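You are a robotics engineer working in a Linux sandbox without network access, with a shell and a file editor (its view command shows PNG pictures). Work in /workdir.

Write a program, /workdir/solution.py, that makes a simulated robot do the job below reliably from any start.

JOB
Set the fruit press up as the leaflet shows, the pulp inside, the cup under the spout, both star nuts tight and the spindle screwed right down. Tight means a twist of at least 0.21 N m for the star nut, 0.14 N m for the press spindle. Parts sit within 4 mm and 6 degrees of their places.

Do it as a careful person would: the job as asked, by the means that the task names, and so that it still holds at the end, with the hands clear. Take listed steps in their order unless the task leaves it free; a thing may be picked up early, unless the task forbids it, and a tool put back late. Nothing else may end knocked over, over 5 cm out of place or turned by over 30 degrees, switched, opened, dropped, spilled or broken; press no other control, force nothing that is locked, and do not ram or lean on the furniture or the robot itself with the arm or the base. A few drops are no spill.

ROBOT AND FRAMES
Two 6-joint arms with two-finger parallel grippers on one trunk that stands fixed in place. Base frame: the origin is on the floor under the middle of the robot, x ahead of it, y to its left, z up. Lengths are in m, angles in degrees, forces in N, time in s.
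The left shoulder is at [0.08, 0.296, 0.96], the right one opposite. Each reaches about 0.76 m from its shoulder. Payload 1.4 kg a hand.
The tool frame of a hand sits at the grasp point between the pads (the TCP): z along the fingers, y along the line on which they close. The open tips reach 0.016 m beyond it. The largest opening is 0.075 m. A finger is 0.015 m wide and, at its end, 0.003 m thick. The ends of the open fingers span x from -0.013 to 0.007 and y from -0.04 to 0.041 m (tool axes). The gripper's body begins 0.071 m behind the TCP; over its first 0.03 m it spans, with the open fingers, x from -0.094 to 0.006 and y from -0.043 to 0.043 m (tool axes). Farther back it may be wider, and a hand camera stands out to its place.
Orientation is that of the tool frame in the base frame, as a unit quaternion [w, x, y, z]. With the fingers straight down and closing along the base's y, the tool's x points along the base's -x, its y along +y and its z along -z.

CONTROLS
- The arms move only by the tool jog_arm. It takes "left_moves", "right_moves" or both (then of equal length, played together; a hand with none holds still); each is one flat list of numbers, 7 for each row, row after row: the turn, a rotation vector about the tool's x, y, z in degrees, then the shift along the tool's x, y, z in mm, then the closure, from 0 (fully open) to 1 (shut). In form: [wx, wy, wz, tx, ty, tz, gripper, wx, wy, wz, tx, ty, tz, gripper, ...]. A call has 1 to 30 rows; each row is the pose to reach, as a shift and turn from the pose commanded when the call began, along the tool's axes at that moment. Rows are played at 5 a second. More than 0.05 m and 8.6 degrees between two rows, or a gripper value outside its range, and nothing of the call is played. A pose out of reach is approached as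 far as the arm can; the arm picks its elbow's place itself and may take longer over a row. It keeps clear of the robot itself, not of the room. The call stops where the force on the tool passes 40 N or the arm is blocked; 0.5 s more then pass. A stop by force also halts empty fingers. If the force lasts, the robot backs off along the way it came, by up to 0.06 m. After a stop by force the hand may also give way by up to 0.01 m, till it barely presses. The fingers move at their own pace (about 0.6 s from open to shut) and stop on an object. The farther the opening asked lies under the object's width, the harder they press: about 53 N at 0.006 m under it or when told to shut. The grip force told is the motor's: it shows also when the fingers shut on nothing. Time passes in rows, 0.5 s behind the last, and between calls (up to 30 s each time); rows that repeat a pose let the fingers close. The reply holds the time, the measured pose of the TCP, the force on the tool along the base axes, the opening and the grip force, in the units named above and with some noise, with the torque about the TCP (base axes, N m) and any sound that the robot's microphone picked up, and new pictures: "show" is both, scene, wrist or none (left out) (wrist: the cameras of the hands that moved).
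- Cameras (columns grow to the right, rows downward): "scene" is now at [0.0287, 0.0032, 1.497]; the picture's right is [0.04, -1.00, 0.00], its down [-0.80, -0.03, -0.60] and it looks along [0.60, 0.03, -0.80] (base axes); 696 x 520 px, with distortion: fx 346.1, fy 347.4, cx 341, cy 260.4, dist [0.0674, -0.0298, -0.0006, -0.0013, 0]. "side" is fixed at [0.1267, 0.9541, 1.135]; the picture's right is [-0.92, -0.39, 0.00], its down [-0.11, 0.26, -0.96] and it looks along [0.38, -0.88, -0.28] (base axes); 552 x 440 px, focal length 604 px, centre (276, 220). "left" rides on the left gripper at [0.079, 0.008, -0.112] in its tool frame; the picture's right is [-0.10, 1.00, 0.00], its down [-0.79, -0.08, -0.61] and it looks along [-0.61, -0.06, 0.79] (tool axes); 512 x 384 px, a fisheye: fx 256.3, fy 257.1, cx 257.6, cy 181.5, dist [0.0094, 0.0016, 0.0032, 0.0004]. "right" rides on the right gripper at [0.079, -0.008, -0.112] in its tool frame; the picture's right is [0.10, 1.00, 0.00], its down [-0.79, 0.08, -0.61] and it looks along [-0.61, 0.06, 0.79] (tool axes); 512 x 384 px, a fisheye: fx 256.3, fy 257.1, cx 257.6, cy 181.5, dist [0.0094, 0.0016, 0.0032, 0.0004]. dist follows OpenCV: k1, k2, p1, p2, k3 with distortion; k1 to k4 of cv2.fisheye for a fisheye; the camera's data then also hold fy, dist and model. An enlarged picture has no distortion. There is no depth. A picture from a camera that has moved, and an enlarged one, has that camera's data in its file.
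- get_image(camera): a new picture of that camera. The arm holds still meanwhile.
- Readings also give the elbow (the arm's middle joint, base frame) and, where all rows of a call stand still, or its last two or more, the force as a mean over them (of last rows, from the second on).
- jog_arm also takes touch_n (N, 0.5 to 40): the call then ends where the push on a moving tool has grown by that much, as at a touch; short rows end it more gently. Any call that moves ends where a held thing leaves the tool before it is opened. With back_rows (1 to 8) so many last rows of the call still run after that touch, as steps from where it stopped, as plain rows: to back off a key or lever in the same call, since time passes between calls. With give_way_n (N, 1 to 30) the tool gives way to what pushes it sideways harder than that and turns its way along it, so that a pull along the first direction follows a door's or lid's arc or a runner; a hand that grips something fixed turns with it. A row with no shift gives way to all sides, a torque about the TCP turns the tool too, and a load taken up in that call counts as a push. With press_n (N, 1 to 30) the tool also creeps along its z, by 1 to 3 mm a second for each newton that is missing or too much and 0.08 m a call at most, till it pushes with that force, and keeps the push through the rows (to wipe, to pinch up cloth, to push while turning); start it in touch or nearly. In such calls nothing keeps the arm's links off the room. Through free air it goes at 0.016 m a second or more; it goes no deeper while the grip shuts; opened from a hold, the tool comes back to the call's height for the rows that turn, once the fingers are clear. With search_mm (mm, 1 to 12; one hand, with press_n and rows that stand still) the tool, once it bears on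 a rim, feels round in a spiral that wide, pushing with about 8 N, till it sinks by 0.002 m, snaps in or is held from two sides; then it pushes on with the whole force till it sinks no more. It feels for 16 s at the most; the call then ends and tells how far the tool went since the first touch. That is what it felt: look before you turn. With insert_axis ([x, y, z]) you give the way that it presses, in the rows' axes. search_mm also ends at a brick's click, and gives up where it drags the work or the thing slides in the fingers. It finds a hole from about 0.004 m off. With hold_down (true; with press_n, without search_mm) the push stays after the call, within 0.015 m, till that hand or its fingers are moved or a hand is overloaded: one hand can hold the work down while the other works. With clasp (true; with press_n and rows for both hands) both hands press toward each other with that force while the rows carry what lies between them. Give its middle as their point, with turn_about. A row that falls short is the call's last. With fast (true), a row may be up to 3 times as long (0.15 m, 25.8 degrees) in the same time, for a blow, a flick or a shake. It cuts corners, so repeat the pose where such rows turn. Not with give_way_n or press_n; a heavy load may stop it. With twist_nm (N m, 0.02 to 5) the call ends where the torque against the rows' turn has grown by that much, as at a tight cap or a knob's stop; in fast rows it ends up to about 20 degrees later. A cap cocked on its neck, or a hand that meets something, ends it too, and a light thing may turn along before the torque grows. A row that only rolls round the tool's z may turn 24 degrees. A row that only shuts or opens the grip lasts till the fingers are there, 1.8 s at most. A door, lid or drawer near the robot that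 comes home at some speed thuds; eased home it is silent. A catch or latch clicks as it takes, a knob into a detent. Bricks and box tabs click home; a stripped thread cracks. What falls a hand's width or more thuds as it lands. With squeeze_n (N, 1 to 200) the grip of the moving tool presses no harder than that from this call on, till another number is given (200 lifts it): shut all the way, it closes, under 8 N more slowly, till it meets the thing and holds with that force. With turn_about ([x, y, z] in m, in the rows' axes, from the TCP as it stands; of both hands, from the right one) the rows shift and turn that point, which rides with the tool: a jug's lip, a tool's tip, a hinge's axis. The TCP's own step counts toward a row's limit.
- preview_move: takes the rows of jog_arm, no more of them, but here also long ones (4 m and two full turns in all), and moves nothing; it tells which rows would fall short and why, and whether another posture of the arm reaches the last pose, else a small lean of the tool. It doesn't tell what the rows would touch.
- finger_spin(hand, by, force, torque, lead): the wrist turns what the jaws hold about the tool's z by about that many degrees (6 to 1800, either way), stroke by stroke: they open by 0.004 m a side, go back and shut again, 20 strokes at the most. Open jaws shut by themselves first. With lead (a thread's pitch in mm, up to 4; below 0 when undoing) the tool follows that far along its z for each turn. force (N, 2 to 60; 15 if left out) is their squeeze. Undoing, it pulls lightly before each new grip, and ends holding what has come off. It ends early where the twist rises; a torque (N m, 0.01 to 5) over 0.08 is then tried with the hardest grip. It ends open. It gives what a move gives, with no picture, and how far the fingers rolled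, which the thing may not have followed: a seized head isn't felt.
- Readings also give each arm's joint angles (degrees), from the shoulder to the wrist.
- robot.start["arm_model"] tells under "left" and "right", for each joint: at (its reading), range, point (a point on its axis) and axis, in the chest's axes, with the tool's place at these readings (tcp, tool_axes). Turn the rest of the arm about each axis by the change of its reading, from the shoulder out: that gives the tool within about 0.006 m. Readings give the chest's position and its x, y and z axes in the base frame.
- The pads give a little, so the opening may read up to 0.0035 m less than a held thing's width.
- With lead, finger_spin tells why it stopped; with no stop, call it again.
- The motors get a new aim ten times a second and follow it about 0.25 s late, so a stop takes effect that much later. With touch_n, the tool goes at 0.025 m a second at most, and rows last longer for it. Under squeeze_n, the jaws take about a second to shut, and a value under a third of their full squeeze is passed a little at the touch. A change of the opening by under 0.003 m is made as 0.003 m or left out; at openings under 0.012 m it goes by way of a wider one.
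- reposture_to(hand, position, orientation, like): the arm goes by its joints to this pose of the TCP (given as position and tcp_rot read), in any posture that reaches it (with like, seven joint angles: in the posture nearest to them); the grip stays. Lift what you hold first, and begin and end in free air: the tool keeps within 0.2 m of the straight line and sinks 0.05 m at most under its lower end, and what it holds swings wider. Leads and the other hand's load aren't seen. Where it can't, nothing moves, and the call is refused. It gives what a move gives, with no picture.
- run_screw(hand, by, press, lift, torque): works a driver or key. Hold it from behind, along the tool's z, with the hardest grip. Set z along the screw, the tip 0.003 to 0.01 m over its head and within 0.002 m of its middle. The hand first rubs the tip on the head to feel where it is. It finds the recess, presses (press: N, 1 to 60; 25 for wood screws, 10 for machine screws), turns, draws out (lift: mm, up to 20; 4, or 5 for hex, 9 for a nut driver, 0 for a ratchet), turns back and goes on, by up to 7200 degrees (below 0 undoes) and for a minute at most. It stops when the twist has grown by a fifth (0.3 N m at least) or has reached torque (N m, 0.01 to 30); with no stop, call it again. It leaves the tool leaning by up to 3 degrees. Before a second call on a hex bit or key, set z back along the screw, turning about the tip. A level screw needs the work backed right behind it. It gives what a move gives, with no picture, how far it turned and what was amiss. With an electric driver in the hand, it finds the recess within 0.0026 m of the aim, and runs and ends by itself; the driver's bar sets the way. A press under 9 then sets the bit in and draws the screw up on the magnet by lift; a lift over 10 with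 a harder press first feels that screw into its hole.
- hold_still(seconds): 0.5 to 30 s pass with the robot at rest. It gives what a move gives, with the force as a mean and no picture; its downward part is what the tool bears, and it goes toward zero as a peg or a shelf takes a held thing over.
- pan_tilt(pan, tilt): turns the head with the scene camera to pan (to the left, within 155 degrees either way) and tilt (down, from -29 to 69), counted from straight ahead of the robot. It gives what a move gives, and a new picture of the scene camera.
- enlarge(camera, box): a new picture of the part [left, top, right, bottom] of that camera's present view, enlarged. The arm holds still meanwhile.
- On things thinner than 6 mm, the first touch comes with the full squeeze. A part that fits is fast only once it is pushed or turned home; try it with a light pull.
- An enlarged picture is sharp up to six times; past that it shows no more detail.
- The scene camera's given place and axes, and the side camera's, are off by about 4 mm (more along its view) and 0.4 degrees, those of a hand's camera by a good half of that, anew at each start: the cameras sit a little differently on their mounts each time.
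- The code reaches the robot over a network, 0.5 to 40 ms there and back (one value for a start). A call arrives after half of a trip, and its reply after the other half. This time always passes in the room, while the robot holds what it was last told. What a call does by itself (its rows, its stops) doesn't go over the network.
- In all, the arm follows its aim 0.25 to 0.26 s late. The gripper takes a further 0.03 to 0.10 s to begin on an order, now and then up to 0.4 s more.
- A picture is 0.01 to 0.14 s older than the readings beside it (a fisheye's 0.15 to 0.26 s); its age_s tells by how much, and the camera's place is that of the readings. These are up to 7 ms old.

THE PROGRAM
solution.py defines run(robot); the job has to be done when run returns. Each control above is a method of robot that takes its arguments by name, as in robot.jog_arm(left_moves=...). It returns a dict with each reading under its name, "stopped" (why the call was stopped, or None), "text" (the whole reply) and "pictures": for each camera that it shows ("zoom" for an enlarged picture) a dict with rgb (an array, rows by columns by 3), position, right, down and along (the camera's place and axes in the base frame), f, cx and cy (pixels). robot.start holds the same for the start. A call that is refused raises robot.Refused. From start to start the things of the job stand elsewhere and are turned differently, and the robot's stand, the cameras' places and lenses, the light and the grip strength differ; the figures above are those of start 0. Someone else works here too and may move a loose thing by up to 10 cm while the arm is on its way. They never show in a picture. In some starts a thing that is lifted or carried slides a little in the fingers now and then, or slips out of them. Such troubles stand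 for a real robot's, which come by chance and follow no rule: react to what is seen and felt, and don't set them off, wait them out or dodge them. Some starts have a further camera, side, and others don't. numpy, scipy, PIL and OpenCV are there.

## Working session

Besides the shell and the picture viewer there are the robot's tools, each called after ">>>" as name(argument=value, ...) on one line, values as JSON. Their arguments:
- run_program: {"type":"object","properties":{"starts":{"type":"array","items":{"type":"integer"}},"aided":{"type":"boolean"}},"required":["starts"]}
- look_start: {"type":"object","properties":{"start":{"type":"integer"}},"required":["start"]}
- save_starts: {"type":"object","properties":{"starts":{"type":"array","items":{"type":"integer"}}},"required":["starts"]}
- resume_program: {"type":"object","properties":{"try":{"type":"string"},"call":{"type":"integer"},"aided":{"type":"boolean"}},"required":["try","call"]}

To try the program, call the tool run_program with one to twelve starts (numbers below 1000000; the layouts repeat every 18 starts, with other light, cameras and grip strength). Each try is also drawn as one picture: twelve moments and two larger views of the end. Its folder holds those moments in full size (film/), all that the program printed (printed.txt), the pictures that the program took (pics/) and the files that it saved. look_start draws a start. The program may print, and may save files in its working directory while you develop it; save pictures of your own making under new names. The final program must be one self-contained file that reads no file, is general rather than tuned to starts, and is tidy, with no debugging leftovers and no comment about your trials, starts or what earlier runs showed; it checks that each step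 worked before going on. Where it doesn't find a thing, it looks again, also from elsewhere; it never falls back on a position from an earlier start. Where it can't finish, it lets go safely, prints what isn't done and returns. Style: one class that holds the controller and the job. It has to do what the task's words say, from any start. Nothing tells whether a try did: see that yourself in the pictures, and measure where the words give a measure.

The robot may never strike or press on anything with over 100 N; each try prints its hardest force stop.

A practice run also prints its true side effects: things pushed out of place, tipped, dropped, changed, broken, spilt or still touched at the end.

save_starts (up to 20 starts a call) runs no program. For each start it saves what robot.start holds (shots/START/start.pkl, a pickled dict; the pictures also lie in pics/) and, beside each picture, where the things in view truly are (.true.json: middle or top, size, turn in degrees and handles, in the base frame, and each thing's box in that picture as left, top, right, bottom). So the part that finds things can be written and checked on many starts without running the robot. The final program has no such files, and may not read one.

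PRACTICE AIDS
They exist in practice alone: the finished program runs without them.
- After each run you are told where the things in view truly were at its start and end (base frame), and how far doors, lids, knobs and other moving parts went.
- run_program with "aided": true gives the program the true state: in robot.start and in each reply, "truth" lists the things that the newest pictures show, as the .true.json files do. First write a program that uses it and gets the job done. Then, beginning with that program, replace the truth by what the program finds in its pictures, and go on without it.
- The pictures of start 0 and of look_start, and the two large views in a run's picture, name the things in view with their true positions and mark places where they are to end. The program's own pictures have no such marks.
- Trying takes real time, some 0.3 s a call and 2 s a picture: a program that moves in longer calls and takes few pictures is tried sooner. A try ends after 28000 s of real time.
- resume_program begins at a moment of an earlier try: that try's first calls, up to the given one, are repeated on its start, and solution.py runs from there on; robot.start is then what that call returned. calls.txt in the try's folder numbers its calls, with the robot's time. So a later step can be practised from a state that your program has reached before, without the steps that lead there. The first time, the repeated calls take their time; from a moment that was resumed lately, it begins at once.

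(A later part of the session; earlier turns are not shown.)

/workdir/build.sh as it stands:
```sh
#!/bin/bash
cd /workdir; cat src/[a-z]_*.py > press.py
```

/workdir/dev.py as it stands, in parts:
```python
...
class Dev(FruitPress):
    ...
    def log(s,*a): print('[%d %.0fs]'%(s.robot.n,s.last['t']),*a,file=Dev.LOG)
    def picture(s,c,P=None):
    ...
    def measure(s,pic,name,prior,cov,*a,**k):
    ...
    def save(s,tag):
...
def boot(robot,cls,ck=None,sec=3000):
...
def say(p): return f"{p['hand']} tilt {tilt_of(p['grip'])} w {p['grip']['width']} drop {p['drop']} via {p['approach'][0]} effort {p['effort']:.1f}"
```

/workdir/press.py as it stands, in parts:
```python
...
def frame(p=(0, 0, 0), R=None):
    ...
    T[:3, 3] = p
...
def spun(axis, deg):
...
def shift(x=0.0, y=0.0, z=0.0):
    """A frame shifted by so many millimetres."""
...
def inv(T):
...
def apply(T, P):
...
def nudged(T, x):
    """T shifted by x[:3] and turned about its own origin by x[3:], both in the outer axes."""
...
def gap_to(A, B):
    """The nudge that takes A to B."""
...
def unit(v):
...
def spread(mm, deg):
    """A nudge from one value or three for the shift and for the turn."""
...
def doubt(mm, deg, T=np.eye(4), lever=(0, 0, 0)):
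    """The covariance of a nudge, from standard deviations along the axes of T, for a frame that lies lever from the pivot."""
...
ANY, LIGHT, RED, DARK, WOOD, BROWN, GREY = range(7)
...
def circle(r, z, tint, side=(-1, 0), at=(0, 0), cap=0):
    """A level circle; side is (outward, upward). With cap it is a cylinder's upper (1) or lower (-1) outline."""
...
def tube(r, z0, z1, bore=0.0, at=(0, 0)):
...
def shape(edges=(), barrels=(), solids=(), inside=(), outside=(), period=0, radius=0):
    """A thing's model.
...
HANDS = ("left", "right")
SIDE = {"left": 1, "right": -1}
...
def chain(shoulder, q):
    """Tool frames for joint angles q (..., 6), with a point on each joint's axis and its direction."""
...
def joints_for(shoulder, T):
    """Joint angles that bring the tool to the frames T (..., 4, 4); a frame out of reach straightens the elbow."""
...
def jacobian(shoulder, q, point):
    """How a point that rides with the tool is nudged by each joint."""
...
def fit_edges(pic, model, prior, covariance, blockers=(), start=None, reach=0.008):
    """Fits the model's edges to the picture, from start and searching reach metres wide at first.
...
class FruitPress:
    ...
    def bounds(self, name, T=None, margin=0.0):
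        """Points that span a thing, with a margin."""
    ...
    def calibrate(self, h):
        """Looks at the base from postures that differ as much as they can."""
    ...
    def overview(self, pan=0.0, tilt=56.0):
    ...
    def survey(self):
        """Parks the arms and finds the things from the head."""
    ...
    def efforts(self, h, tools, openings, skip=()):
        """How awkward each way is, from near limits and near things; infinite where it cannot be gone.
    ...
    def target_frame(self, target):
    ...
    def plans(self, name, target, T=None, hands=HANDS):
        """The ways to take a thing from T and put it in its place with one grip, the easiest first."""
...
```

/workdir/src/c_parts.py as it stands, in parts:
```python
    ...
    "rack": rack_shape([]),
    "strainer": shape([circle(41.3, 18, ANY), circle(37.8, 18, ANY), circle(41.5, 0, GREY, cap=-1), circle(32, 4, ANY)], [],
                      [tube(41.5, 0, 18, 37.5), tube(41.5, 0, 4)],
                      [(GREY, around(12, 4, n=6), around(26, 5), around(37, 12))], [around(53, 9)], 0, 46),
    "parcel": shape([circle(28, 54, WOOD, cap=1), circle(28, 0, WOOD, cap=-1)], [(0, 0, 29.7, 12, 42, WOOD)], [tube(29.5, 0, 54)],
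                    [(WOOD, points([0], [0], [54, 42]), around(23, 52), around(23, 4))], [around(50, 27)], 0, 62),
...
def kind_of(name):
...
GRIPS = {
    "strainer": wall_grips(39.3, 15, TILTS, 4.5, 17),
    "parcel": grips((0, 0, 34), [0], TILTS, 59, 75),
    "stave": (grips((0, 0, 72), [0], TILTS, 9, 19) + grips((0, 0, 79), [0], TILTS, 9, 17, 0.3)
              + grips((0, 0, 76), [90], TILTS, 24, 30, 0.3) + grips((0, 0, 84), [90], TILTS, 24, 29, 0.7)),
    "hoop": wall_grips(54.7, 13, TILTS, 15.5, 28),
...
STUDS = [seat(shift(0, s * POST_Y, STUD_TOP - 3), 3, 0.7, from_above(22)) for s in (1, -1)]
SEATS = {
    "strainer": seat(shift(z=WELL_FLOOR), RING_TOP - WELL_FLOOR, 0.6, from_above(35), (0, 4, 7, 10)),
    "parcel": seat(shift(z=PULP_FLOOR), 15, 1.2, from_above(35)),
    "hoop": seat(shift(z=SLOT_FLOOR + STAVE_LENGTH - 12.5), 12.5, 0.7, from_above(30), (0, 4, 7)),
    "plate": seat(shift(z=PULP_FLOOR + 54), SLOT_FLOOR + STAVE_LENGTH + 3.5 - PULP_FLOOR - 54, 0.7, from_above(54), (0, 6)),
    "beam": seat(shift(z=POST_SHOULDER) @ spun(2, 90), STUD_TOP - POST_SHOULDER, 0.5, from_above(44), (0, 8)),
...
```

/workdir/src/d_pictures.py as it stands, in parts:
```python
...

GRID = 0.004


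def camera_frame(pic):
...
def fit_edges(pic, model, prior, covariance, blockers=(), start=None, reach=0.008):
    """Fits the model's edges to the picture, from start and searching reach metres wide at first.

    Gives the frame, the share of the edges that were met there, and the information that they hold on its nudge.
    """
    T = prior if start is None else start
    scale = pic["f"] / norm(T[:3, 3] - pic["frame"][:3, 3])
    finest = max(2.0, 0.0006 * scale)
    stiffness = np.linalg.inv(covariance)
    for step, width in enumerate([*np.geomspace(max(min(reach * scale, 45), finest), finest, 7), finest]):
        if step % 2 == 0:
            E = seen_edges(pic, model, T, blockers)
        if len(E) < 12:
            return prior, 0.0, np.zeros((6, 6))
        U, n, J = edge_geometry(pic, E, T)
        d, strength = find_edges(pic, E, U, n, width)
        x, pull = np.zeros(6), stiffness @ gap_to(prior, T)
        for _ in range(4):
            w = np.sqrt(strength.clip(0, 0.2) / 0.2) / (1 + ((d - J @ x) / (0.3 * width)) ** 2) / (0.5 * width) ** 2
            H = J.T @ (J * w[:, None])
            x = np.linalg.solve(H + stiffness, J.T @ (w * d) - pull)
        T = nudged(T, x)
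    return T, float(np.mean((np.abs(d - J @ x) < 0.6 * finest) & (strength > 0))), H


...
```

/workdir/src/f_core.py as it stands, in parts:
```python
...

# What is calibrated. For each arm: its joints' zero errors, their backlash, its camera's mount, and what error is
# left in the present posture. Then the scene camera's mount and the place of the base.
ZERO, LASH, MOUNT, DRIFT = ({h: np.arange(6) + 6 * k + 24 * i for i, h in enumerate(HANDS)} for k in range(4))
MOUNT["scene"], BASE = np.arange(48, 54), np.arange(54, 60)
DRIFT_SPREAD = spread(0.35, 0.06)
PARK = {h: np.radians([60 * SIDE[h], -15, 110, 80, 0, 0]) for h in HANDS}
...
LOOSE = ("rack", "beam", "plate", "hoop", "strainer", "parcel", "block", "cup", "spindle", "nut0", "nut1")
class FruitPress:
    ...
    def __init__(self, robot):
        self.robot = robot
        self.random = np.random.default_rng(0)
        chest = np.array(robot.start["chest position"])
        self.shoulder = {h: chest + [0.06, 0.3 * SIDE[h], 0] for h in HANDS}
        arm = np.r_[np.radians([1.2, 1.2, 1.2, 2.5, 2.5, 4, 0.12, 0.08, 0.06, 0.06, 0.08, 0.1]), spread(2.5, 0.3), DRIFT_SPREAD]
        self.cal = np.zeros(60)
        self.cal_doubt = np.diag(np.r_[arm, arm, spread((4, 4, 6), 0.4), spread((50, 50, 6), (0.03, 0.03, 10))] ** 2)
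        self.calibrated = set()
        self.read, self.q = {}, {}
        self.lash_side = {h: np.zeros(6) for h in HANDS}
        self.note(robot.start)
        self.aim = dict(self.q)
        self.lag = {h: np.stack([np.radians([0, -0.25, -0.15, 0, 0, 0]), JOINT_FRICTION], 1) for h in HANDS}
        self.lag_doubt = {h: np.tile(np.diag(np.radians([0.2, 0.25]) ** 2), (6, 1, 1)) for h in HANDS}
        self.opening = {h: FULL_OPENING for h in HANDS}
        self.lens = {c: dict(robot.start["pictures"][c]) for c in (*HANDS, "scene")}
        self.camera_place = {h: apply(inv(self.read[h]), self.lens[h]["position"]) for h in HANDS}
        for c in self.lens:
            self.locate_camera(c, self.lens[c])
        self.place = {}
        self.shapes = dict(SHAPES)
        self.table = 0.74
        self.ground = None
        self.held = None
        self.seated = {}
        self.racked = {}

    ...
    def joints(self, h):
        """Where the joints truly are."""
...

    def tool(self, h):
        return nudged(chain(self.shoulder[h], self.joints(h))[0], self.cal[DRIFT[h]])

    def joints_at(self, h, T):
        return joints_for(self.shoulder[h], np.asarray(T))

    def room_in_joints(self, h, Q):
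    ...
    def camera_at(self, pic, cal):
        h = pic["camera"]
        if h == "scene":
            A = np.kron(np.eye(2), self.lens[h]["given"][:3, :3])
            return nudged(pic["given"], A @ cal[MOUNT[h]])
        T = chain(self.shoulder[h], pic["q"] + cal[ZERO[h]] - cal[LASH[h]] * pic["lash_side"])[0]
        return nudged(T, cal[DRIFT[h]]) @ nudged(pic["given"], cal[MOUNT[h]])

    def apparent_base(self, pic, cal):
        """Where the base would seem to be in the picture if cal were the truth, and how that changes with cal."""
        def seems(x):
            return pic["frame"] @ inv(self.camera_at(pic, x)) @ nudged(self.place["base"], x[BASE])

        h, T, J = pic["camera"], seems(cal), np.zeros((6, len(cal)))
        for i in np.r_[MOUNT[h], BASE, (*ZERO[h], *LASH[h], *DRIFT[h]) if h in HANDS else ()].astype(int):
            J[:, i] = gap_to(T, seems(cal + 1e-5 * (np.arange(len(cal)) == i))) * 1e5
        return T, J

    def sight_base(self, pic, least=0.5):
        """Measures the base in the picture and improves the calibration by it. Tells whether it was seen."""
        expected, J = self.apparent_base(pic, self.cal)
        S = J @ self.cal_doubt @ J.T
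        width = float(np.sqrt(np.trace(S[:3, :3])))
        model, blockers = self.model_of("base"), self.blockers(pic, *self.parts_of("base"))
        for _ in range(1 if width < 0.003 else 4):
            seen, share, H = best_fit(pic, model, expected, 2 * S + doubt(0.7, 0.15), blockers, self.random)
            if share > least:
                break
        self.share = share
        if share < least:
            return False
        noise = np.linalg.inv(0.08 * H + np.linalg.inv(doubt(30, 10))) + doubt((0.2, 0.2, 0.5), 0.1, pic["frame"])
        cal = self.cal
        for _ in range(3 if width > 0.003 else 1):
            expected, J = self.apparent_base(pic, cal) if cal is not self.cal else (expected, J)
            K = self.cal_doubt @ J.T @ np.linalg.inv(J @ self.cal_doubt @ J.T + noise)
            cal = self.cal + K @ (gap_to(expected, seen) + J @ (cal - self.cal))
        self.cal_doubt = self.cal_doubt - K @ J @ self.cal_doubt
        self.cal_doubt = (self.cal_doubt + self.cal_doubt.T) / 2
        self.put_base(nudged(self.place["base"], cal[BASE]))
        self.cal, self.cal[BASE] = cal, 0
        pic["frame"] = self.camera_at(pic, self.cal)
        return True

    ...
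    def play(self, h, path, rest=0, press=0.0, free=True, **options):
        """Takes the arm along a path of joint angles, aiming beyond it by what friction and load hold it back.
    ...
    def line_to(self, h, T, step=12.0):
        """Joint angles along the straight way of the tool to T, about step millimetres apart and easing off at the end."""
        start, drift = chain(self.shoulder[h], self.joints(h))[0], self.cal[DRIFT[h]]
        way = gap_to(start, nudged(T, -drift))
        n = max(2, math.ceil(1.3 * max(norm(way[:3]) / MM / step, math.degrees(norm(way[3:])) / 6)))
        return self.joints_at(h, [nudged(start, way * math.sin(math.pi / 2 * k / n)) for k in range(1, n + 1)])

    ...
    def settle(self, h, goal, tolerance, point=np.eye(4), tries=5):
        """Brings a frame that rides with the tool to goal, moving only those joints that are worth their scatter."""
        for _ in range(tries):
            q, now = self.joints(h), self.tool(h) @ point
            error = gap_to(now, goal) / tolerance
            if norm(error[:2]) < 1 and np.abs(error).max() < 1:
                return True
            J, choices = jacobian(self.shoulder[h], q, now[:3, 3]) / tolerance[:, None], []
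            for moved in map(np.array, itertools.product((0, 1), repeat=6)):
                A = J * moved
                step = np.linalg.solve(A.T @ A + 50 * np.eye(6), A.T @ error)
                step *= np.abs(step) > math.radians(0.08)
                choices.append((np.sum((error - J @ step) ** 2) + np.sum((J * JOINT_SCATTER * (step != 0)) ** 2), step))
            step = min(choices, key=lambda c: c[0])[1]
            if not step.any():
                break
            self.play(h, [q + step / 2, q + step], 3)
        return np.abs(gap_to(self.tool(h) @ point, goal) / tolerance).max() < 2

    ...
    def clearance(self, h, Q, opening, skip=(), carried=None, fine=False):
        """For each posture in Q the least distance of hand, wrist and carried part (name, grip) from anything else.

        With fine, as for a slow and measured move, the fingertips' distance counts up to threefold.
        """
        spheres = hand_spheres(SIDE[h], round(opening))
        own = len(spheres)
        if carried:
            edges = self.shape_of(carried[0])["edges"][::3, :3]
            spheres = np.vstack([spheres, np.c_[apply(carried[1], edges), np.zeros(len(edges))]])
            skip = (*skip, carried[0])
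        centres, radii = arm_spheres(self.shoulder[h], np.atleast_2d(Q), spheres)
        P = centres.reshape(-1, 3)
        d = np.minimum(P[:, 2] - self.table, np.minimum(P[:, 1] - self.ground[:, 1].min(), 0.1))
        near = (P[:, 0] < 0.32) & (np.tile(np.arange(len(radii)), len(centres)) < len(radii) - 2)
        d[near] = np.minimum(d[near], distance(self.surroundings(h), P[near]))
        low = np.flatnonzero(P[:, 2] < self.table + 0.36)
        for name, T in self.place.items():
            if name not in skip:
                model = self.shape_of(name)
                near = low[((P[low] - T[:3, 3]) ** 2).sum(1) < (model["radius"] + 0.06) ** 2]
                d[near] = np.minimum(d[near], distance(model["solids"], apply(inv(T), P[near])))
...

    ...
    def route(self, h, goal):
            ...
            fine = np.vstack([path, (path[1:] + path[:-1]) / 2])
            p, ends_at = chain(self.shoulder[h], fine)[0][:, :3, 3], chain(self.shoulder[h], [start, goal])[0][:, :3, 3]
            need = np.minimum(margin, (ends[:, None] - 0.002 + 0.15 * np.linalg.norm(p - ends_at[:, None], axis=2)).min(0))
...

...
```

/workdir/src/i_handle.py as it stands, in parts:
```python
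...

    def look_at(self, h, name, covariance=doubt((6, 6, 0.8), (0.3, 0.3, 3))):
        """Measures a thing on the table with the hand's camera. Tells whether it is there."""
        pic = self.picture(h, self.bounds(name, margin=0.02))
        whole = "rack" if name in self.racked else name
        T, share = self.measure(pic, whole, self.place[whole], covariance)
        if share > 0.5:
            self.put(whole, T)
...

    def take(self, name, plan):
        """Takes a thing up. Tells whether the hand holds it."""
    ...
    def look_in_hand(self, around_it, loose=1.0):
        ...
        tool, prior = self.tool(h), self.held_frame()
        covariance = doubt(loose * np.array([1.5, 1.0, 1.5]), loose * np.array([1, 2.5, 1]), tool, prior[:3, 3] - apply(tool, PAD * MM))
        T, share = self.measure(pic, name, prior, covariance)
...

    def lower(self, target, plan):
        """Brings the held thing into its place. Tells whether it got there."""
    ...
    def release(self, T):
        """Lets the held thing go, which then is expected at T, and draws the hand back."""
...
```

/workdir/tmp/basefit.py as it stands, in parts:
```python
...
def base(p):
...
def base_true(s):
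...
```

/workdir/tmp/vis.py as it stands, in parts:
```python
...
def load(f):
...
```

View /workdir/tmp/m.png

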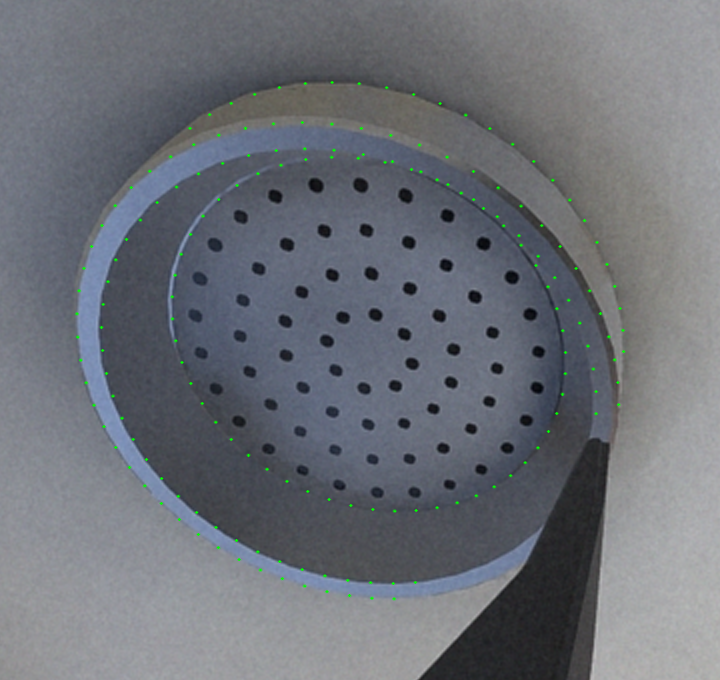

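```bash
cd /workdir && cat > tmp/t1.py <<'E'
from bundle import *
from dev import *
from scipy.optimize import least_squares
L=lambda f: pickle.load(open(glob.glob(f'runs/{f}*.pkl')[0],'rb'))
from scipy.spatial.transform import Rotation as Ro
def grav(sh,q):
    T,P,A=chain(sh,q); pts=[((P[1]+P[2])/2,1.4,2),((P[2]+P[3])/2,1.0,3),(P[4],0.5,4),(apply(T,[-.044,0,-.09]),1.0,6)]
    return np.array([sum(m*9.81*np.cross(c-P[j],[0,0,-1])@A[j] for c,m,n in pts if n>j) for j in range(6)])
sets=[]
for s in (12,8):
  out,am=pickle.load(open(f'tmp/arm{s}.pkl','rb'))
  for h in HANDS:
    sh=np.array([.06,.3*SIDE[h],.96]); Dd=[]; prev=None
    for o in out:
        if o['h']!=h: continue
        r=o['r']; Tt=frame(r[h+'_position'],Ro.from_quat(np.roll(r[h+'_tcp_rot'],-1)).as_matrix()); q=joints_for(sh,Tt)
        if prev is not None and o['q_']>.8: Dd.append((q,inv(Tt)@o['Cf'],o['T']@shift(z=-1.6),np.sign(q-prev)))
        prev=q
    M=frame(np.mean([d[1][:3,3] for d in Dd],0)); Dd=[(q,frame(M[:3,3],m[:3,:3]),T,sg) for q,m,T,sg in Dd]; sets.append((s,h,Dd))
for h,ns in(('left',(9,11,14,16,18,20,49,58,68,77)),('right',(23,25,27,29,31,33))):
    Dd=[]
    for n in ns:
        pic,tag,m,e,T,bl=L('013_start4/fit/%04d_base'%n); T,sh,H=fit_edges(pic,m,T,doubt(3,1),bl,reach=.003); Dd.append((pic['q'],pic['given'],inv(pic['frame'])@T,pic['lash_side']))
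    sets.append((4,h,Dd))
def fk(sh,q,dl):
    T,P,A=chain(sh,q); return nudged(T,np.r_[dl[0]*unit(P[2]-P[1])+dl[1]*unit(P[3]-P[2])+dl[2]*A[5]+dl[3]*unit(P[4]-P[3]),0,0,0])
W=np.array([.3,.3,.3,.1,.1,.1])
for s,h,Dd in sets:
    sh=np.array([.06,.3*SIDE[h],.96]); G=[grav(sh,d[0]) for d in Dd]; B=base_true(s)
    def res(x,use):
        r=[]
        for (q,M,T,sg),g in zip(Dd,G):
            dq=x[:6]-x[18:24]*sg+use[0]*x[24:30]*g+use[1]*(x[30:36]*np.sin(q)+x[36:42]*np.cos(q))
            C=nudged(frame(sh),use[3]*x[46:52]*U1)@frame(-sh)@fk(sh,q+np.radians(dq),use[2]*x[42:46]*1e-3)@nudged(M,x[6:12]*U1)
            r+=list(gap_to(nudged(B,x[12:18]*U1)@shift(z=68),C@T@shift(z=68))/U1/W)
        return np.r_[r,x[:6]/3,x[6:9]/2.5,x[9:12]/.3,x[12:15]/.5,x[15:17]/.03,x[17]/.4,x[18:24]/.2,x[24:30]/[.1,.1,.1,.3,.3,.3],x[30:42]/.7,x[42:46]/2,x[46:49]/3,x[49:52]/.5]
    print(s,h,len(Dd))
    for use in((0,0,0,0),(1,0,0,0),(0,1,0,0),(0,0,1,0),(0,0,0,1),(1,1,1,1)):
        f=least_squares(res,np.zeros(52),args=(use,),max_nfev=5); x=f.x; r=f.fun[:6*len(Dd)].reshape(-1,6)*W
        print('  ',use,'cost %.0f'%(2*f.cost),'rms',r.std(0),{0:'',1:x[24:30],2:x[30:42],3:x[42:46],4:x[46:52]}.get(int(np.dot(use,[1,2,3,4])),''))
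E
OPENBLAS_NUM_THREADS=1 timeout 500 python tmp/t1.py
```

```text
12 left 31
   (0, 0, 0, 0) cost 484 rms [0.6  0.69 0.46 0.07 0.09 0.13] 
   (1, 0, 0, 0) cost 473 rms [0.6  0.69 0.45 0.07 0.09 0.14] [ 0.    0.03  0.01  0.1  -0.07  0.  ]
   (0, 1, 0, 0) cost 448 rms [0.57 0.68 0.42 0.07 0.08 0.14] [ 0.48  0.45  0.1   0.02  0.25 -0.01  0.13  0.09 -0.08  0.26 -0.35 -0.09]
   (0, 0, 1, 0) cost 477 rms [0.6  0.68 0.45 0.07 0.09 0.13] [ 0.43 -0.55 -0.48 -0.66]
   (0, 0, 0, 1) cost 421 rms [0.57 0.7  0.36 0.06 0.08 0.14] [-1.02  2.7   1.42  0.25 -0.4  -0.  ]
   (1, 1, 1, 1) cost 393 rms [0.54 0.68 0.35 0.06 0.07 0.13] 
12 right 31
   (0, 0, 0, 0) cost 688 rms [0.54 0.72 0.75 0.07 0.1  0.12] 
   (1, 0, 0, 0) cost 653 rms [0.55 0.71 0.72 0.09 0.1  0.13] [-0.   -0.05  0.08 -0.16 -0.14  0.  ]
   (0, 1, 0, 0) cost 601 rms [0.56 0.65 0.68 0.1  0.11 0.12] [ 0.62  0.44  0.03  0.62  0.   -0.06  0.66 -0.08 -0.92 -0.35 -1.14  0.  ]
   (0, 0, 1, 0) cost 605 rms [0.54 0.7  0.7  0.08 0.1  0.12] [ 2.76  2.94 -0.36  1.7 ]
   (0, 0, 0, 1) cost 491 rms [0.55 0.69 0.63 0.05 0.09 0.1 ] [ 6.17  0.76  0.76 -0.6  -0.26 -0.02]
   (1, 1, 1, 1) cost 445 rms [0.54 0.65 0.59 0.05 0.1  0.09] 
8 left 31
   (0, 0, 0, 0) cost 639 rms [0.56 0.82 0.56 0.11 0.1  0.16] 
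   (1, 0, 0, 0) cost 623 rms [0.57 0.81 0.55 0.11 0.09 0.17] [ 0.    0.03  0.11 -0.06 -0.22  0.  ]
   (0, 1, 0, 0) cost 576 rms [0.57 0.79 0.5  0.11 0.09 0.15] [-0.42  0.57  0.64 -0.25  0.09 -0.11  0.47 -0.03 -0.37 -0.33  0.47 -0.09]
   (0, 0, 1, 0) cost 618 rms [0.59 0.8  0.54 0.11 0.09 0.16] [ 1.5   0.58  0.47 -0.99]
   (0, 0, 0, 1) cost 560 rms [0.58 0.83 0.46 0.1  0.07 0.17] [ 2.15  1.45  2.85  0.21 -0.38 -0.01]
   (1, 1, 1, 1) cost 511 rms [0.58 0.78 0.41 0.09 0.07 0.15] 
8 right 30
   (0, 0, 0, 0) cost 578 rms [0.49 0.76 0.6  0.08 0.08 0.12] 
   (1, 0, 0, 0) cost 529 rms [0.49 0.76 0.53 0.07 0.11 0.12] [-0.    0.06 -0.02 -0.08  0.12  0.  ]
   (0, 1, 0, 0) cost 475 rms [0.45 0.72 0.48 0.07 0.12 0.1 ] [ 0.26  0.73  0.32 -0.66  0.1  -0.03 -0.5   0.09 -0.07 -0.29 -1.42 -0.05]
   (0, 0, 1, 0) cost 533 rms [0.49 0.76 0.6  0.08 0.09 0.12] [ 0.1  -2.73 -1.75  2.14]
   (0, 0, 0, 1) cost 414 rms [0.52 0.74 0.41 0.07 0.07 0.1 ] [-7.28  0.49  3.16 -0.28 -0.58  0.01]
   (1, 1, 1, 1) cost 358 rms [0.48 0.68 0.36 0.07 0.08 0.09] 
4 left 10
   (0, 0, 0, 0) cost 211 rms [0.44 0.42 0.61 0.17 0.17 0.15] 
   (1, 0, 0, 0) cost 152 rms [0.32 0.4  0.51 0.14 0.13 0.13] [ 0.    0.02  0.03  0.23 -0.64  0.  ]
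   (0, 1, 0, 0) cost 118 rms [0.31 0.41 0.35 0.08 0.14 0.14] [ 0.09  0.3  -0.54  0.44  0.48 -0.07 -0.32 -0.   -0.15  0.39  1.42  0.05]
   (0, 0, 1, 0) cost 188 rms [0.39 0.4  0.55 0.17 0.18 0.13] [ 0.62  0.75  0.94 -2.63]
   (0, 0, 0, 1) cost 76 rms [0.3  0.34 0.33 0.1  0.1  0.1 ] [ 1.98  0.83 -3.28 -0.07 -1.14  0.03]
   (1, 1, 1, 1) cost 34 rms [0.13 0.11 0.2  0.06 0.07 0.05] 
4 right 6
   (0, 0, 0, 0) cost 293 rms [0.42 0.58 1.09 0.15 0.12 0.11] 
   (1, 0, 0, 0) cost 162 rms [0.18 0.58 0.43 0.18 0.16 0.17] [ 0.    0.15 -0.09  0.3   0.09  0.  ]
   (0, 1, 0, 0) cost 102 rms [0.11 0.37 0.32 0.15 0.11 0.17] [ 1.46 -0.19 -0.65 -0.51  0.06  0.37  0.59 -1.42  0.77  0.8  -0.29  0.11]
   (0, 0, 1, 0) cost 122 rms [0.26 0.25 0.6  0.17 0.14 0.12] [-2.19 -5.5  -1.15 -2.67]
   (0, 0, 0, 1) cost 34 rms [0.13 0.1  0.33 0.05 0.07 0.03] [-8.21 -5.61  2.15 -0.52 -0.49  0.02]
   (1, 1, 1, 1) cost 19 rms [0.05 0.06 0.05 0.05 0.05 0.04] 
```

```bash
cd /workdir && python - <<'E'
s=open('src/f_core.py').read()
def rep(a,b,n=1):
    global s
    assert s.count(a)>=1,a
    s=s.replace(a,b)
rep('''# What is calibrated. For each arm: its joints' zero errors, their backlash, its camera's mount, and what error is
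# left in the present posture. Then the scene camera's mount and the place of the base.
ZERO, LASH, MOUNT, DRIFT = ({h: np.arange(6) + 6 * k + 24 * i for i, h in enumerate(HANDS)} for k in range(4))
MOUNT["scene"], BASE = np.arange(48, 54), np.arange(54, 60)
DRIFT_SPREAD = spread(0.35, 0.06)''','''# What is calibrated. For each arm: its joints' zero errors, their backlash, its camera's mount, its own stand, and
# what error is left in the present posture. Then the scene camera's mount and the place of the base.
ZERO, LASH, MOUNT, STAND, DRIFT = ({h: np.arange(6) + 6 * k + 30 * i for i, h in enumerate(HANDS)} for k in range(5))
MOUNT["scene"], BASE = np.arange(60, 66), np.arange(66, 72)
DRIFT_SPREAD = spread(0.35, 0.05)''')
rep('''        arm = np.r_[np.radians([1.2, 1.2, 1.2, 2.5, 2.5, 4, 0.12, 0.08, 0.06, 0.06, 0.08, 0.1]), spread(2.5, 0.3), DRIFT_SPREAD]
        self.cal = np.zeros(60)''','''        arm = np.r_[np.radians([1.5, 1.2, 1.2, 2.5, 2.5, 2.5, 0.12, 0.08, 0.06, 0.06, 0.08, 0.1]), spread(2, 0.3),
                    spread((5, 5, 3), (0.5, 0.6, 0.1)), DRIFT_SPREAD]
        self.cal = np.zeros(72)''')
rep('''    def tool(self, h):
        return nudged(chain(self.shoulder[h], self.joints(h))[0], self.cal[DRIFT[h]])

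    def joints_at(self, h, T):
        return joints_for(self.shoulder[h], np.asarray(T))
''','''    def stand(self, h, cal=None):
        """Takes frames from where the arm's model has them to where they are."""
        return nudged(frame(self.shoulder[h]), (self.cal if cal is None else cal)[STAND[h]]) @ frame(-self.shoulder[h])

    def tools_at(self, h, Q):
        return self.stand(h) @ chain(self.shoulder[h], Q)[0]

    def tool(self, h):
        return nudged(self.tools_at(h, self.joints(h)), self.cal[DRIFT[h]])

    def joints_at(self, h, T):
        return joints_for(self.shoulder[h], inv(self.stand(h)) @ np.asarray(T))
''')
rep('''        T = chain(self.shoulder[h], pic["q"]''','''        T = self.stand(h, cal) @ chain(self.shoulder[h], pic["q"]''')
rep('(*ZERO[h], *LASH[h], *DRIFT[h])','(*ZERO[h], *LASH[h], *STAND[h], *DRIFT[h])')
rep('np.linalg.inv(0.08 * H + ','np.linalg.inv(H + ')
rep('''        start, drift = chain(self.shoulder[h], self.joints(h))[0], self.cal[DRIFT[h]]''','''        start, drift = self.tools_at(h, self.joints(h)), self.cal[DRIFT[h]]''')
rep('''jacobian(self.shoulder[h], q, now[:3, 3]) / tolerance''','''jacobian(self.shoulder[h], q, apply(inv(self.stand(h)), now[:3, 3])) / tolerance''')
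rep('''        P = centres.reshape(-1, 3)''','''        P = apply(self.stand(h), centres.reshape(-1, 3))''')
rep('''            p, ends_at = chain(self.shoulder[h], fine)[0][:, :3, 3], chain(self.shoulder[h], [start, goal])[0][:, :3, 3]''','''            p, ends_at = self.tools_at(h, fine)[:, :3, 3], self.tools_at(h, [start, goal])[:, :3, 3]''')
open('src/f_core.py','w').write(s)
s=open('src/d_pictures.py').read()
rep('''/ (0.5 * width) ** 2
            H =''','''/ (0.5 * width) ** 2
            w *= min(1.0, INDEPENDENT_EDGES / len(E)) * (width / finest) ** 2
            H =''')
rep('GRID = 0.004\n','GRID = 0.004\nINDEPENDENT_EDGES = 30\n')
open('src/d_pictures.py','w').write(s)
s=open('src/c_parts.py').read()
rep('''shape([circle(28, 54, WOOD, cap=1), circle(28, 0, WOOD, cap=-1)], [(0, 0, 29.7, 12, 42, WOOD)], [tube(29.5, 0, 54)],''','''shape([circle(27.3, 54, WOOD, cap=1), circle(26, 0, WOOD, cap=-1)], [(0, 0, 29.3, 14, 44, WOOD)], [tube(29.5, 0, 54)],''')
rep('[circle(41.3, 18, ANY), circle(37.8, 18, ANY), circle(41.5, 0, GREY, cap=-1), circle(32, 4, ANY)]','[circle(40.9, 18, ANY), circle(37.8, 18, ANY), circle(41.4, 0, ANY, cap=-1), circle(32, 4, ANY)]')
open('src/c_parts.py','w').write(s)
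s=open('src/i_handle.py').read()
rep('''doubt((6, 6, 0.8), (0.3, 0.3, 3))''','''doubt((5, 5, 2), (0.4, 0.4, 2))''')
rep('''        pic = self.picture(h, self.bounds(name, margin=0.02))
        whole = "rack" if name in self.racked else name
''','''        whole = "rack" if name in self.racked else name
        pic = self.picture(h, np.vstack([self.bounds(name, margin=0.025), self.bounds(whole)]))
''')
rep('loose * np.array([1.5, 1.0, 1.5]), loose * np.array([1, 2.5, 1])','loose * np.array([1.5, 1.0, 1.5]), loose * np.array([0.8, 2.5, 0.8])')
open('src/i_handle.py','w').write(s)
E
cat > src/j_screw.py <<'E'

    # ------------------------------------------------------------ screwing

    def sweep(self, name, T, hands=HANDS):
        """The hand and grip that can turn a thing at T farthest, with the turns at which its stroke begins and ends."""
        yaws, best = np.arange(360, 0, -7.5), (-np.inf,)
        turnings = np.array([spun(2, a) for a in yaws])
        for h, grip in itertools.product(hands, GRIPS[kind_of(name)][4:16]):
            tools = (frame(T[:3, 3]) @ turnings @ grip["pose"])[:, None]
            free = np.tile(self.efforts(h, tools, np.full(len(yaws), grip["opening"]), [name]) < 1.3, 2)
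            for first in np.flatnonzero(free[:len(yaws)]):
                span = 7.5 * (min(np.argmin(free[first:]), 25) - 1)
                best = max(best, (span - 60 * grip["cost"], h, grip, yaws[first], span), key=lambda b: b[0])
        return best[1:]

    def swing(self, h, axis, angle, sink=0.0, step=7.0, **options):
        """Swings the tool clockwise about the upright line through the point axis while it sinks by so many millimetres."""
        start, n = self.tools_at(h, self.joints(h)), max(2, math.ceil(abs(angle) / step))
        tools = [frame(axis) @ shift(z=-sink * t) @ spun(2, -angle * t) @ frame(-axis) @ start for t in np.arange(1, n + 1) / n]
        return self.play(h, self.joints_at(h, tools), **options)
E
cat > solution.py <<'E'
import sys; sys.path.insert(0,'/workdir')
from dev import *
def run(robot):
    j=boot(robot,Dev,sec=1500); j.survey(); j.log([n for n in LOOSE if n not in j.place])
    for h in HANDS: j.calibrate(h)
    j.log(j.place['base'][:3,3]*1e3,[j.cal[STAND[h]]/U1 for h in HANDS],j.cal[MOUNT['scene']]/U1); j.save('cal')
    for n,S in (('strainer',SEATS['strainer']),('parcel',SEATS['parcel']),('beam',SEATS['beam']),('nut0',STUDS[0])):
        p=j.plans(n,S)[0]; j.log(n,say(p))
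        if not j.take(n,p): j.log('not taken'); continue
        j.save(n+'_held')
        ok=j.lower(S,p); j.log('lowered',ok); T=j.target_frame(S)
        if n=='nut0': j.save('nut_on'); break
        j.release(T); j.seated[n]=S['pose']
        pic=j.picture(p['hand'],j.bounds(n,margin=.04)); j.sight_base(pic); j.measure(pic,n,j.place[n],doubt((1,1,3),2))
        j.save(n)
    j.picture(p['hand']); j.overview(); j.picture('scene',j.bounds('base'))
E
./build.sh; timeout 20 python -c "import dev"
```

```text
(no output)
```

>>> run_program(starts=[4])

```text
start 4: the program ran to its end; ended at 204 s after 95 calls; force stops 0; side effects: press nut1 is still touched; picture: runs/014_start4/film.png
truly, at the start (base frame, m): press base middle [0.378, 0.113, 0.838], turned -91.0 degrees; oak stave middle [0.314, 0.413, 0.791], turned -97.0 degrees; oak stave middle [0.309, 0.377, 0.791], turned -97.0 degrees; oak stave middle [0.305, 0.341, 0.791], turned -97.0 degrees; oak stave middle [0.301, 0.306, 0.791], turned -97.0 degrees; oak stave middle [0.296, 0.27, 0.791], turned -97.0 degrees; oak stave middle [0.365, 0.406, 0.791], turned -97.0 degrees; oak stave middle [0.361, 0.371, 0.791], turned -97.0 degrees; oak stave middle [0.357, 0.335, 0.791], turned -97.0 degrees; oak stave middle [0.352, 0.299, 0.791], turned -97.0 degrees; oak stave middle [0.348, 0.264, 0.791], turned -97.0 degrees; strainer dish middle [0.33, -0.325, 0.749], turned -179.0 degrees; apple pulp parcel middle [0.552, 0.138, 0.767], turned -56.0 degrees; top hoop middle [0.522, -0.142, 0.748], turned -75.0 degrees; pressing plate middle [0.35, -0.091, 0.757], turned -106.0 degrees; cross beam middle [0.235, -0.151, 0.752], turned -91.0 degrees
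truly, at the end (base frame, m): press base middle [0.378, 0.113, 0.838], turned -91.0 degrees; oak stave middle [0.314, 0.413, 0.791], turned -97.0 degrees; oak stave middle [0.309, 0.377, 0.791], turned -97.0 degrees; oak stave middle [0.305, 0.341, 0.791], turned -97.0 degrees; oak stave middle [0.301, 0.306, 0.791], turned -97.0 degrees; oak stave middle [0.296, 0.27, 0.791], turned -97.0 degrees; oak stave middle [0.365, 0.406, 0.791], turned -97.0 degrees; oak stave middle [0.361, 0.371, 0.791], turned -97.0 degrees; oak stave middle [0.357, 0.335, 0.791], turned -97.0 degrees; oak stave middle [0.352, 0.299, 0.791], turned -97.0 degrees; oak stave middle [0.348, 0.264, 0.791], turned -97.0 degrees; strainer dish middle [0.328, -0.326, 0.749], turned 179.0 degrees; apple pulp parcel middle [0.408, 0.111, 0.819], turned -178.0 degrees; top hoop middle [0.522, -0.142, 0.748], turned -75.0 degrees; pressing plate middle [0.35, -0.091, 0.757], turned -106.0 degrees; cross beam middle [0.407, 0.113, 0.92], turned -91.0 degrees
```

```bash
cd /workdir; cat runs/014_start4/log.txt | cut -c1-150 | tail -n +3
```

```text
[9 21s]   base left True share 0.94 moved 12.8 -1.2 2.7 1.1 -2.0 -2.8 | base 0.9 -0.6 -0.2 -0.1
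[11 26s]   base left True share 0.81 moved -4.7 5.2 -3.5 0.6 0.5 -0.2 | base -0.8 1.1 0.5 -0.0
[14 35s]   base left True share 0.82 moved 0.1 1.1 1.1 0.1 0.3 -0.1 | base -0.1 -0.3 0.8 0.0
[16 40s]   base left True share 0.77 moved 2.6 0.6 -0.6 0.1 -0.2 0.0 | base 0.3 -0.3 -2.3 0.0
[18 44s]   base left True share 0.82 moved 0.3 0.6 0.6 0.0 0.0 0.1 | base -0.4 0.0 1.0 0.0
[20 48s]   base left True share 0.95 moved -0.3 1.2 1.1 0.1 0.0 -0.0 | base 0.1 -0.1 0.6 -0.0
[23 58s]   base right True share 0.90 moved 3.6 -10.8 -13.6 -2.3 1.3 2.3 | base 3.3 1.8 0.4 0.2
[25 63s]   base right True share 0.84 moved -6.0 3.2 2.7 -0.5 1.2 0.4 | base 2.4 1.7 -0.1 0.3
[28 72s]   base right True share 0.83 moved 1.5 1.7 4.7 0.1 -0.0 0.3 | base 0.7 1.4 -0.9 0.1
[30 78s]   base right True share 0.79 moved 1.7 0.1 -0.8 -0.1 0.0 -0.1 | base 0.3 0.1 -1.2 0.0
[32 83s]   base right True share 0.88 moved 0.8 -0.9 0.5 -0.1 -0.1 0.0 | base -0.1 0.1 0.1 0.0
[34 88s]   base right True share 0.82 moved -0.1 0.8 0.6 0.1 0.0 -0.0 | base 0.0 -0.1 -0.2 -0.0
[34 88s] [408.82 113.76 739.44] [array([ 4.28,  1.25, -1.45,  0.22, -0.56,  0.01]), array([-10.4 ,  -3.99,   1.96,  -0.44,  -0.41,   0.  ])] [-1.74 -2
[34 88s] CHECKPOINT cal cpu 11
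[34 88s] strainer right tilt 0 w 4.5 drop 10 via (0, 0, 35) effort 4.4
[36 93s]   measure strainer 0.91 2.3 -0.0 -1.7 -0.1 0.2 0.0
[38 96s]   glide -0.1 1.3 -31.3 err -0.2 -0.4 -0.9 0.1 -0.1 -0.2 F 1.4 -0.7 3.5 
[38 96s]   settle True 0 -0.2 -0.4 -0.9 0.1 -0.1 -0.2 -> -0.2 -0.4 -0.9 0.1 -0.1 -0.2
[39 98s]   close 1 gap 7.8 27.9
[41 100s] not taken
[41 100s] parcel left tilt 30 w 59 drop 0 via (0, 0, 35) effort 0.7
[44 111s]   measure parcel 0.63 2.3 0.9 -1.6 0.0 -0.0 -0.0
[46 114s]   glide 1.0 0.2 -31.0 err -0.0 0.1 1.2 0.1 -0.0 0.1 F -0.3 -0.7 3.1 
[46 114s]   settle True 0 -0.0 0.2 1.2 0.1 -0.0 0.1 -> -0.0 0.2 1.2 0.1 -0.0 0.1
[47 116s]   close 1 gap 59.6 4.4
[48 118s] CHECKPOINT parcel_held cpu 13
[50 124s]   base left True share 0.73 moved 1.4 -0.8 0.2 -0.2 -0.1 -0.0 | base -0.2 -0.2 -0.1 0.0
[50 124s]   measure parcel 0.27 -0.9 -3.1 3.4 0.0 -0.1 -0.0
[51 127s]   glide 2.9 -2.1 -14.8 err 0.8 0.3 -1.2 0.1 -0.2 -0.3 F 1.2 -1.4 1.2 
[52 127s]   base left True share 0.67 moved -0.2 0.2 0.2 -0.0 0.0 -0.0 | base 0.1 0.0 0.2 -0.0
[52 127s]   measure parcel 0.16 0.1 -0.3 -0.0 -0.1 0.0 -0.0
[53 128s]   settle True 1 0.8 0.1 -1.5 0.1 -0.2 -0.3 -> 0.9 0.3 -0.2 -0.4 0.5 1.0
[54 130s]   glide -1.1 -0.7 -8.7 err 1.3 1.6 -1.4 0.1 -0.2 -0.0 F -0.4 1.7 2.3 
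[55 132s]   glide -1.1 -1.6 -7.6 err 0.4 0.5 -0.5 -0.1 -0.1 -0.1 F 0.4 0.9 1.2 
[55 132s] lowered True
[57 135s]   glide 0.0 0.0 30.0 err -0.4 -0.1 -1.6 0.2 0.3 -0.1 F -1.1 0.6 -3.8 
[58 135s]   base left True share 0.74 moved 1.5 -0.5 1.7 -0.1 -0.2 -0.0 | base -0.0 -0.2 -0.6 0.0
[58 135s]   measure parcel 0.48 0.6 0.0 -4.7 -0.9 0.6 0.0
[58 135s] CHECKPOINT parcel cpu 14
[58 135s] beam left tilt 18 w 30 drop 0 via (0, 0, 44) effort 1.0
[60 140s]   measure beam 0.90 -0.6 -1.5 1.2 -0.3 0.0 0.0
[62 144s]   glide 0.5 -0.0 -33.6 err -0.3 0.1 1.3 -0.1 -0.1 0.1 F 1.0 0.0 3.1 
[64 147s]   settle True 2 -0.3 0.1 1.3 -0.1 -0.1 0.1 -> -0.2 0.1 1.2 -0.0 -0.2 -0.3
[65 149s]   close 1 gap 29.8 32.3
[66 150s] CHECKPOINT beam_held cpu 14
[68 155s]   base left True share 0.93 moved 1.6 -1.1 0.2 -0.1 -0.0 0.0 | base -0.1 -0.4 1.2 0.0
[68 155s]   measure beam 0.86 -0.4 -0.2 0.3 -0.4 0.0 -0.0
[69 157s]   glide 2.7 -2.6 -4.9 err 0.5 1.0 -0.8 -0.1 0.0 0.1 F 3.1 0.0 0.7 
[70 157s]   base left True share 0.91 moved 0.5 0.5 -0.0 0.0 -0.0 -0.0 | base -0.0 -0.0 0.0 -0.0
[70 157s]   measure beam 0.85 -0.1 0.1 -0.1 0.1 -0.0 -0.1
[73 161s]   settle True 3 0.0 0.9 -0.9 0.0 0.1 0.0 -> -0.0 0.1 -0.8 -0.2 -0.0 -1.3
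[74 163s]   glide -0.1 -0.2 -8.1 err -0.2 0.5 0.2 0.0 0.1 0.0 F 3.5 -0.2 0.2 
[75 166s]   glide 0.2 -0.5 -23.2 err -0.6 -0.3 -0.8 0.1 0.5 -0.1 F 3.5 0.1 4.3 
[75 166s] lowered True
[77 169s]   glide 0.0 0.0 30.0 err 0.6 -0.5 3.0 0.1 -0.0 -0.0 F -1.0 1.0 -3.4 
[78 169s]   base left True share 0.73 moved 0.2 -0.2 0.2 -0.0 -0.1 0.0 | base 0.0 0.0 -0.0 -0.0
[78 169s]   measure beam 0.84 -0.5 0.2 -1.2 0.3 0.0 -0.1
[78 169s] CHECKPOINT beam cpu 16
[78 169s] nut0 left tilt 24 w 29 drop 0 via (0, 0, 22) effort 0.9
[80 178s]   measure nut0 0.92 -0.8 1.3 -0.4 0.1 0.0 -0.0
[82 181s]   glide 1.7 -0.9 -32.6 err -1.2 1.0 -1.8 0.0 0.1 0.0 F -0.5 0.7 3.3 
[83 183s]   settle True 1 -1.2 1.0 -1.8 0.0 0.1 0.0 -> -0.2 -0.8 -0.3 0.6 -0.8 -0.5
[84 184s]   close 1 gap 28.1 32.3
[85 186s] CHECKPOINT nut0_held cpu 19
[88 197s]   base left True share 0.85 moved -0.3 -0.1 0.0 -0.0 0.1 -0.0 | base 0.1 0.0 0.0 -0.0
[88 197s]   measure nut0 0.93 0.0 0.2 -0.1 -0.3 0.0 -0.0
[89 199s]   glide 0.2 0.5 -18.7 err -0.2 -0.3 0.4 -0.2 0.1 0.3 F 1.1 0.0 2.6 
[90 199s]   base left True share 0.84 moved 0.1 0.1 -0.1 0.0 0.0 -0.0 | base 0.0 0.0 -0.1 0.0
[90 199s]   measure nut0 0.93 -0.0 -0.1 -0.1 -0.0 -0.0 0.0
[90 199s]   settle True 0 -0.3 -0.6 0.5 -0.2 0.1 0.3 -> -0.3 -0.6 0.5 -0.2 0.1 0.3
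[91 201s]   glide 0.3 0.5 -6.4 err 0.1 1.2 -1.3 0.5 0.0 -0.1 F 0.4 0.0 2.6 
[92 203s]   glide -0.1 -1.1 1.3 err 0.4 1.0 -2.0 0.5 -0.1 0.1 F 5.1 -2.4 -0.1 
[92 203s] lowered True
[92 203s] CHECKPOINT nut_on cpu 21
```

```bash
cd /workdir && python tmp/fits.py 014_start4 0.75 4 50 58 70 78 80 88 90 93; tail -5 runs/014_start4/calls.txt | cut -c1-200
```

```text
91 201.4 s jog_arm
92 202.9 s jog_arm
93 202.9 s get_image
94 203.9 s pan_tilt
95 204.0 s enlargeTraceback (most recent call last):
  File "/workdir/tmp/fits.py", line 7, in <module>
    im=cv2.resize(cv2.imread(f[0]),None,fx=sc,fy=sc,interpolation=cv2.INTER_AREA); cv2.putText(im,n,(3,14),0,.5,(0,0,255),2); ims.append(im)
                             ~^^^
IndexError: list index out of range
```

View /workdir/tmp/m.png

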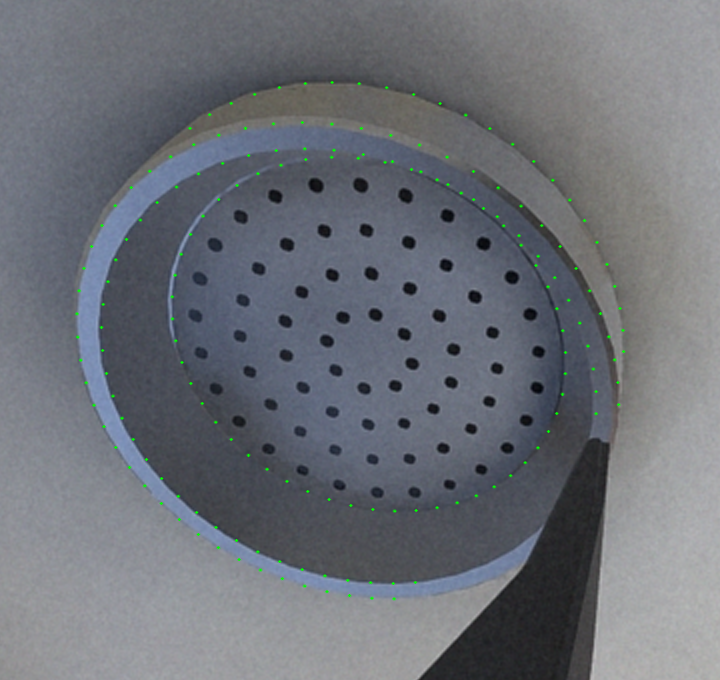

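```bash
cd /workdir && rm tmp/m.png; python tmp/fits.py 014_start4 0.75 4 50 58 70 78 80 88 90 && ls runs/014_start4/pics | tail -4
```

```text
116_scene.json
116_scene.png
117_zoom.json
117_zoom.png
```

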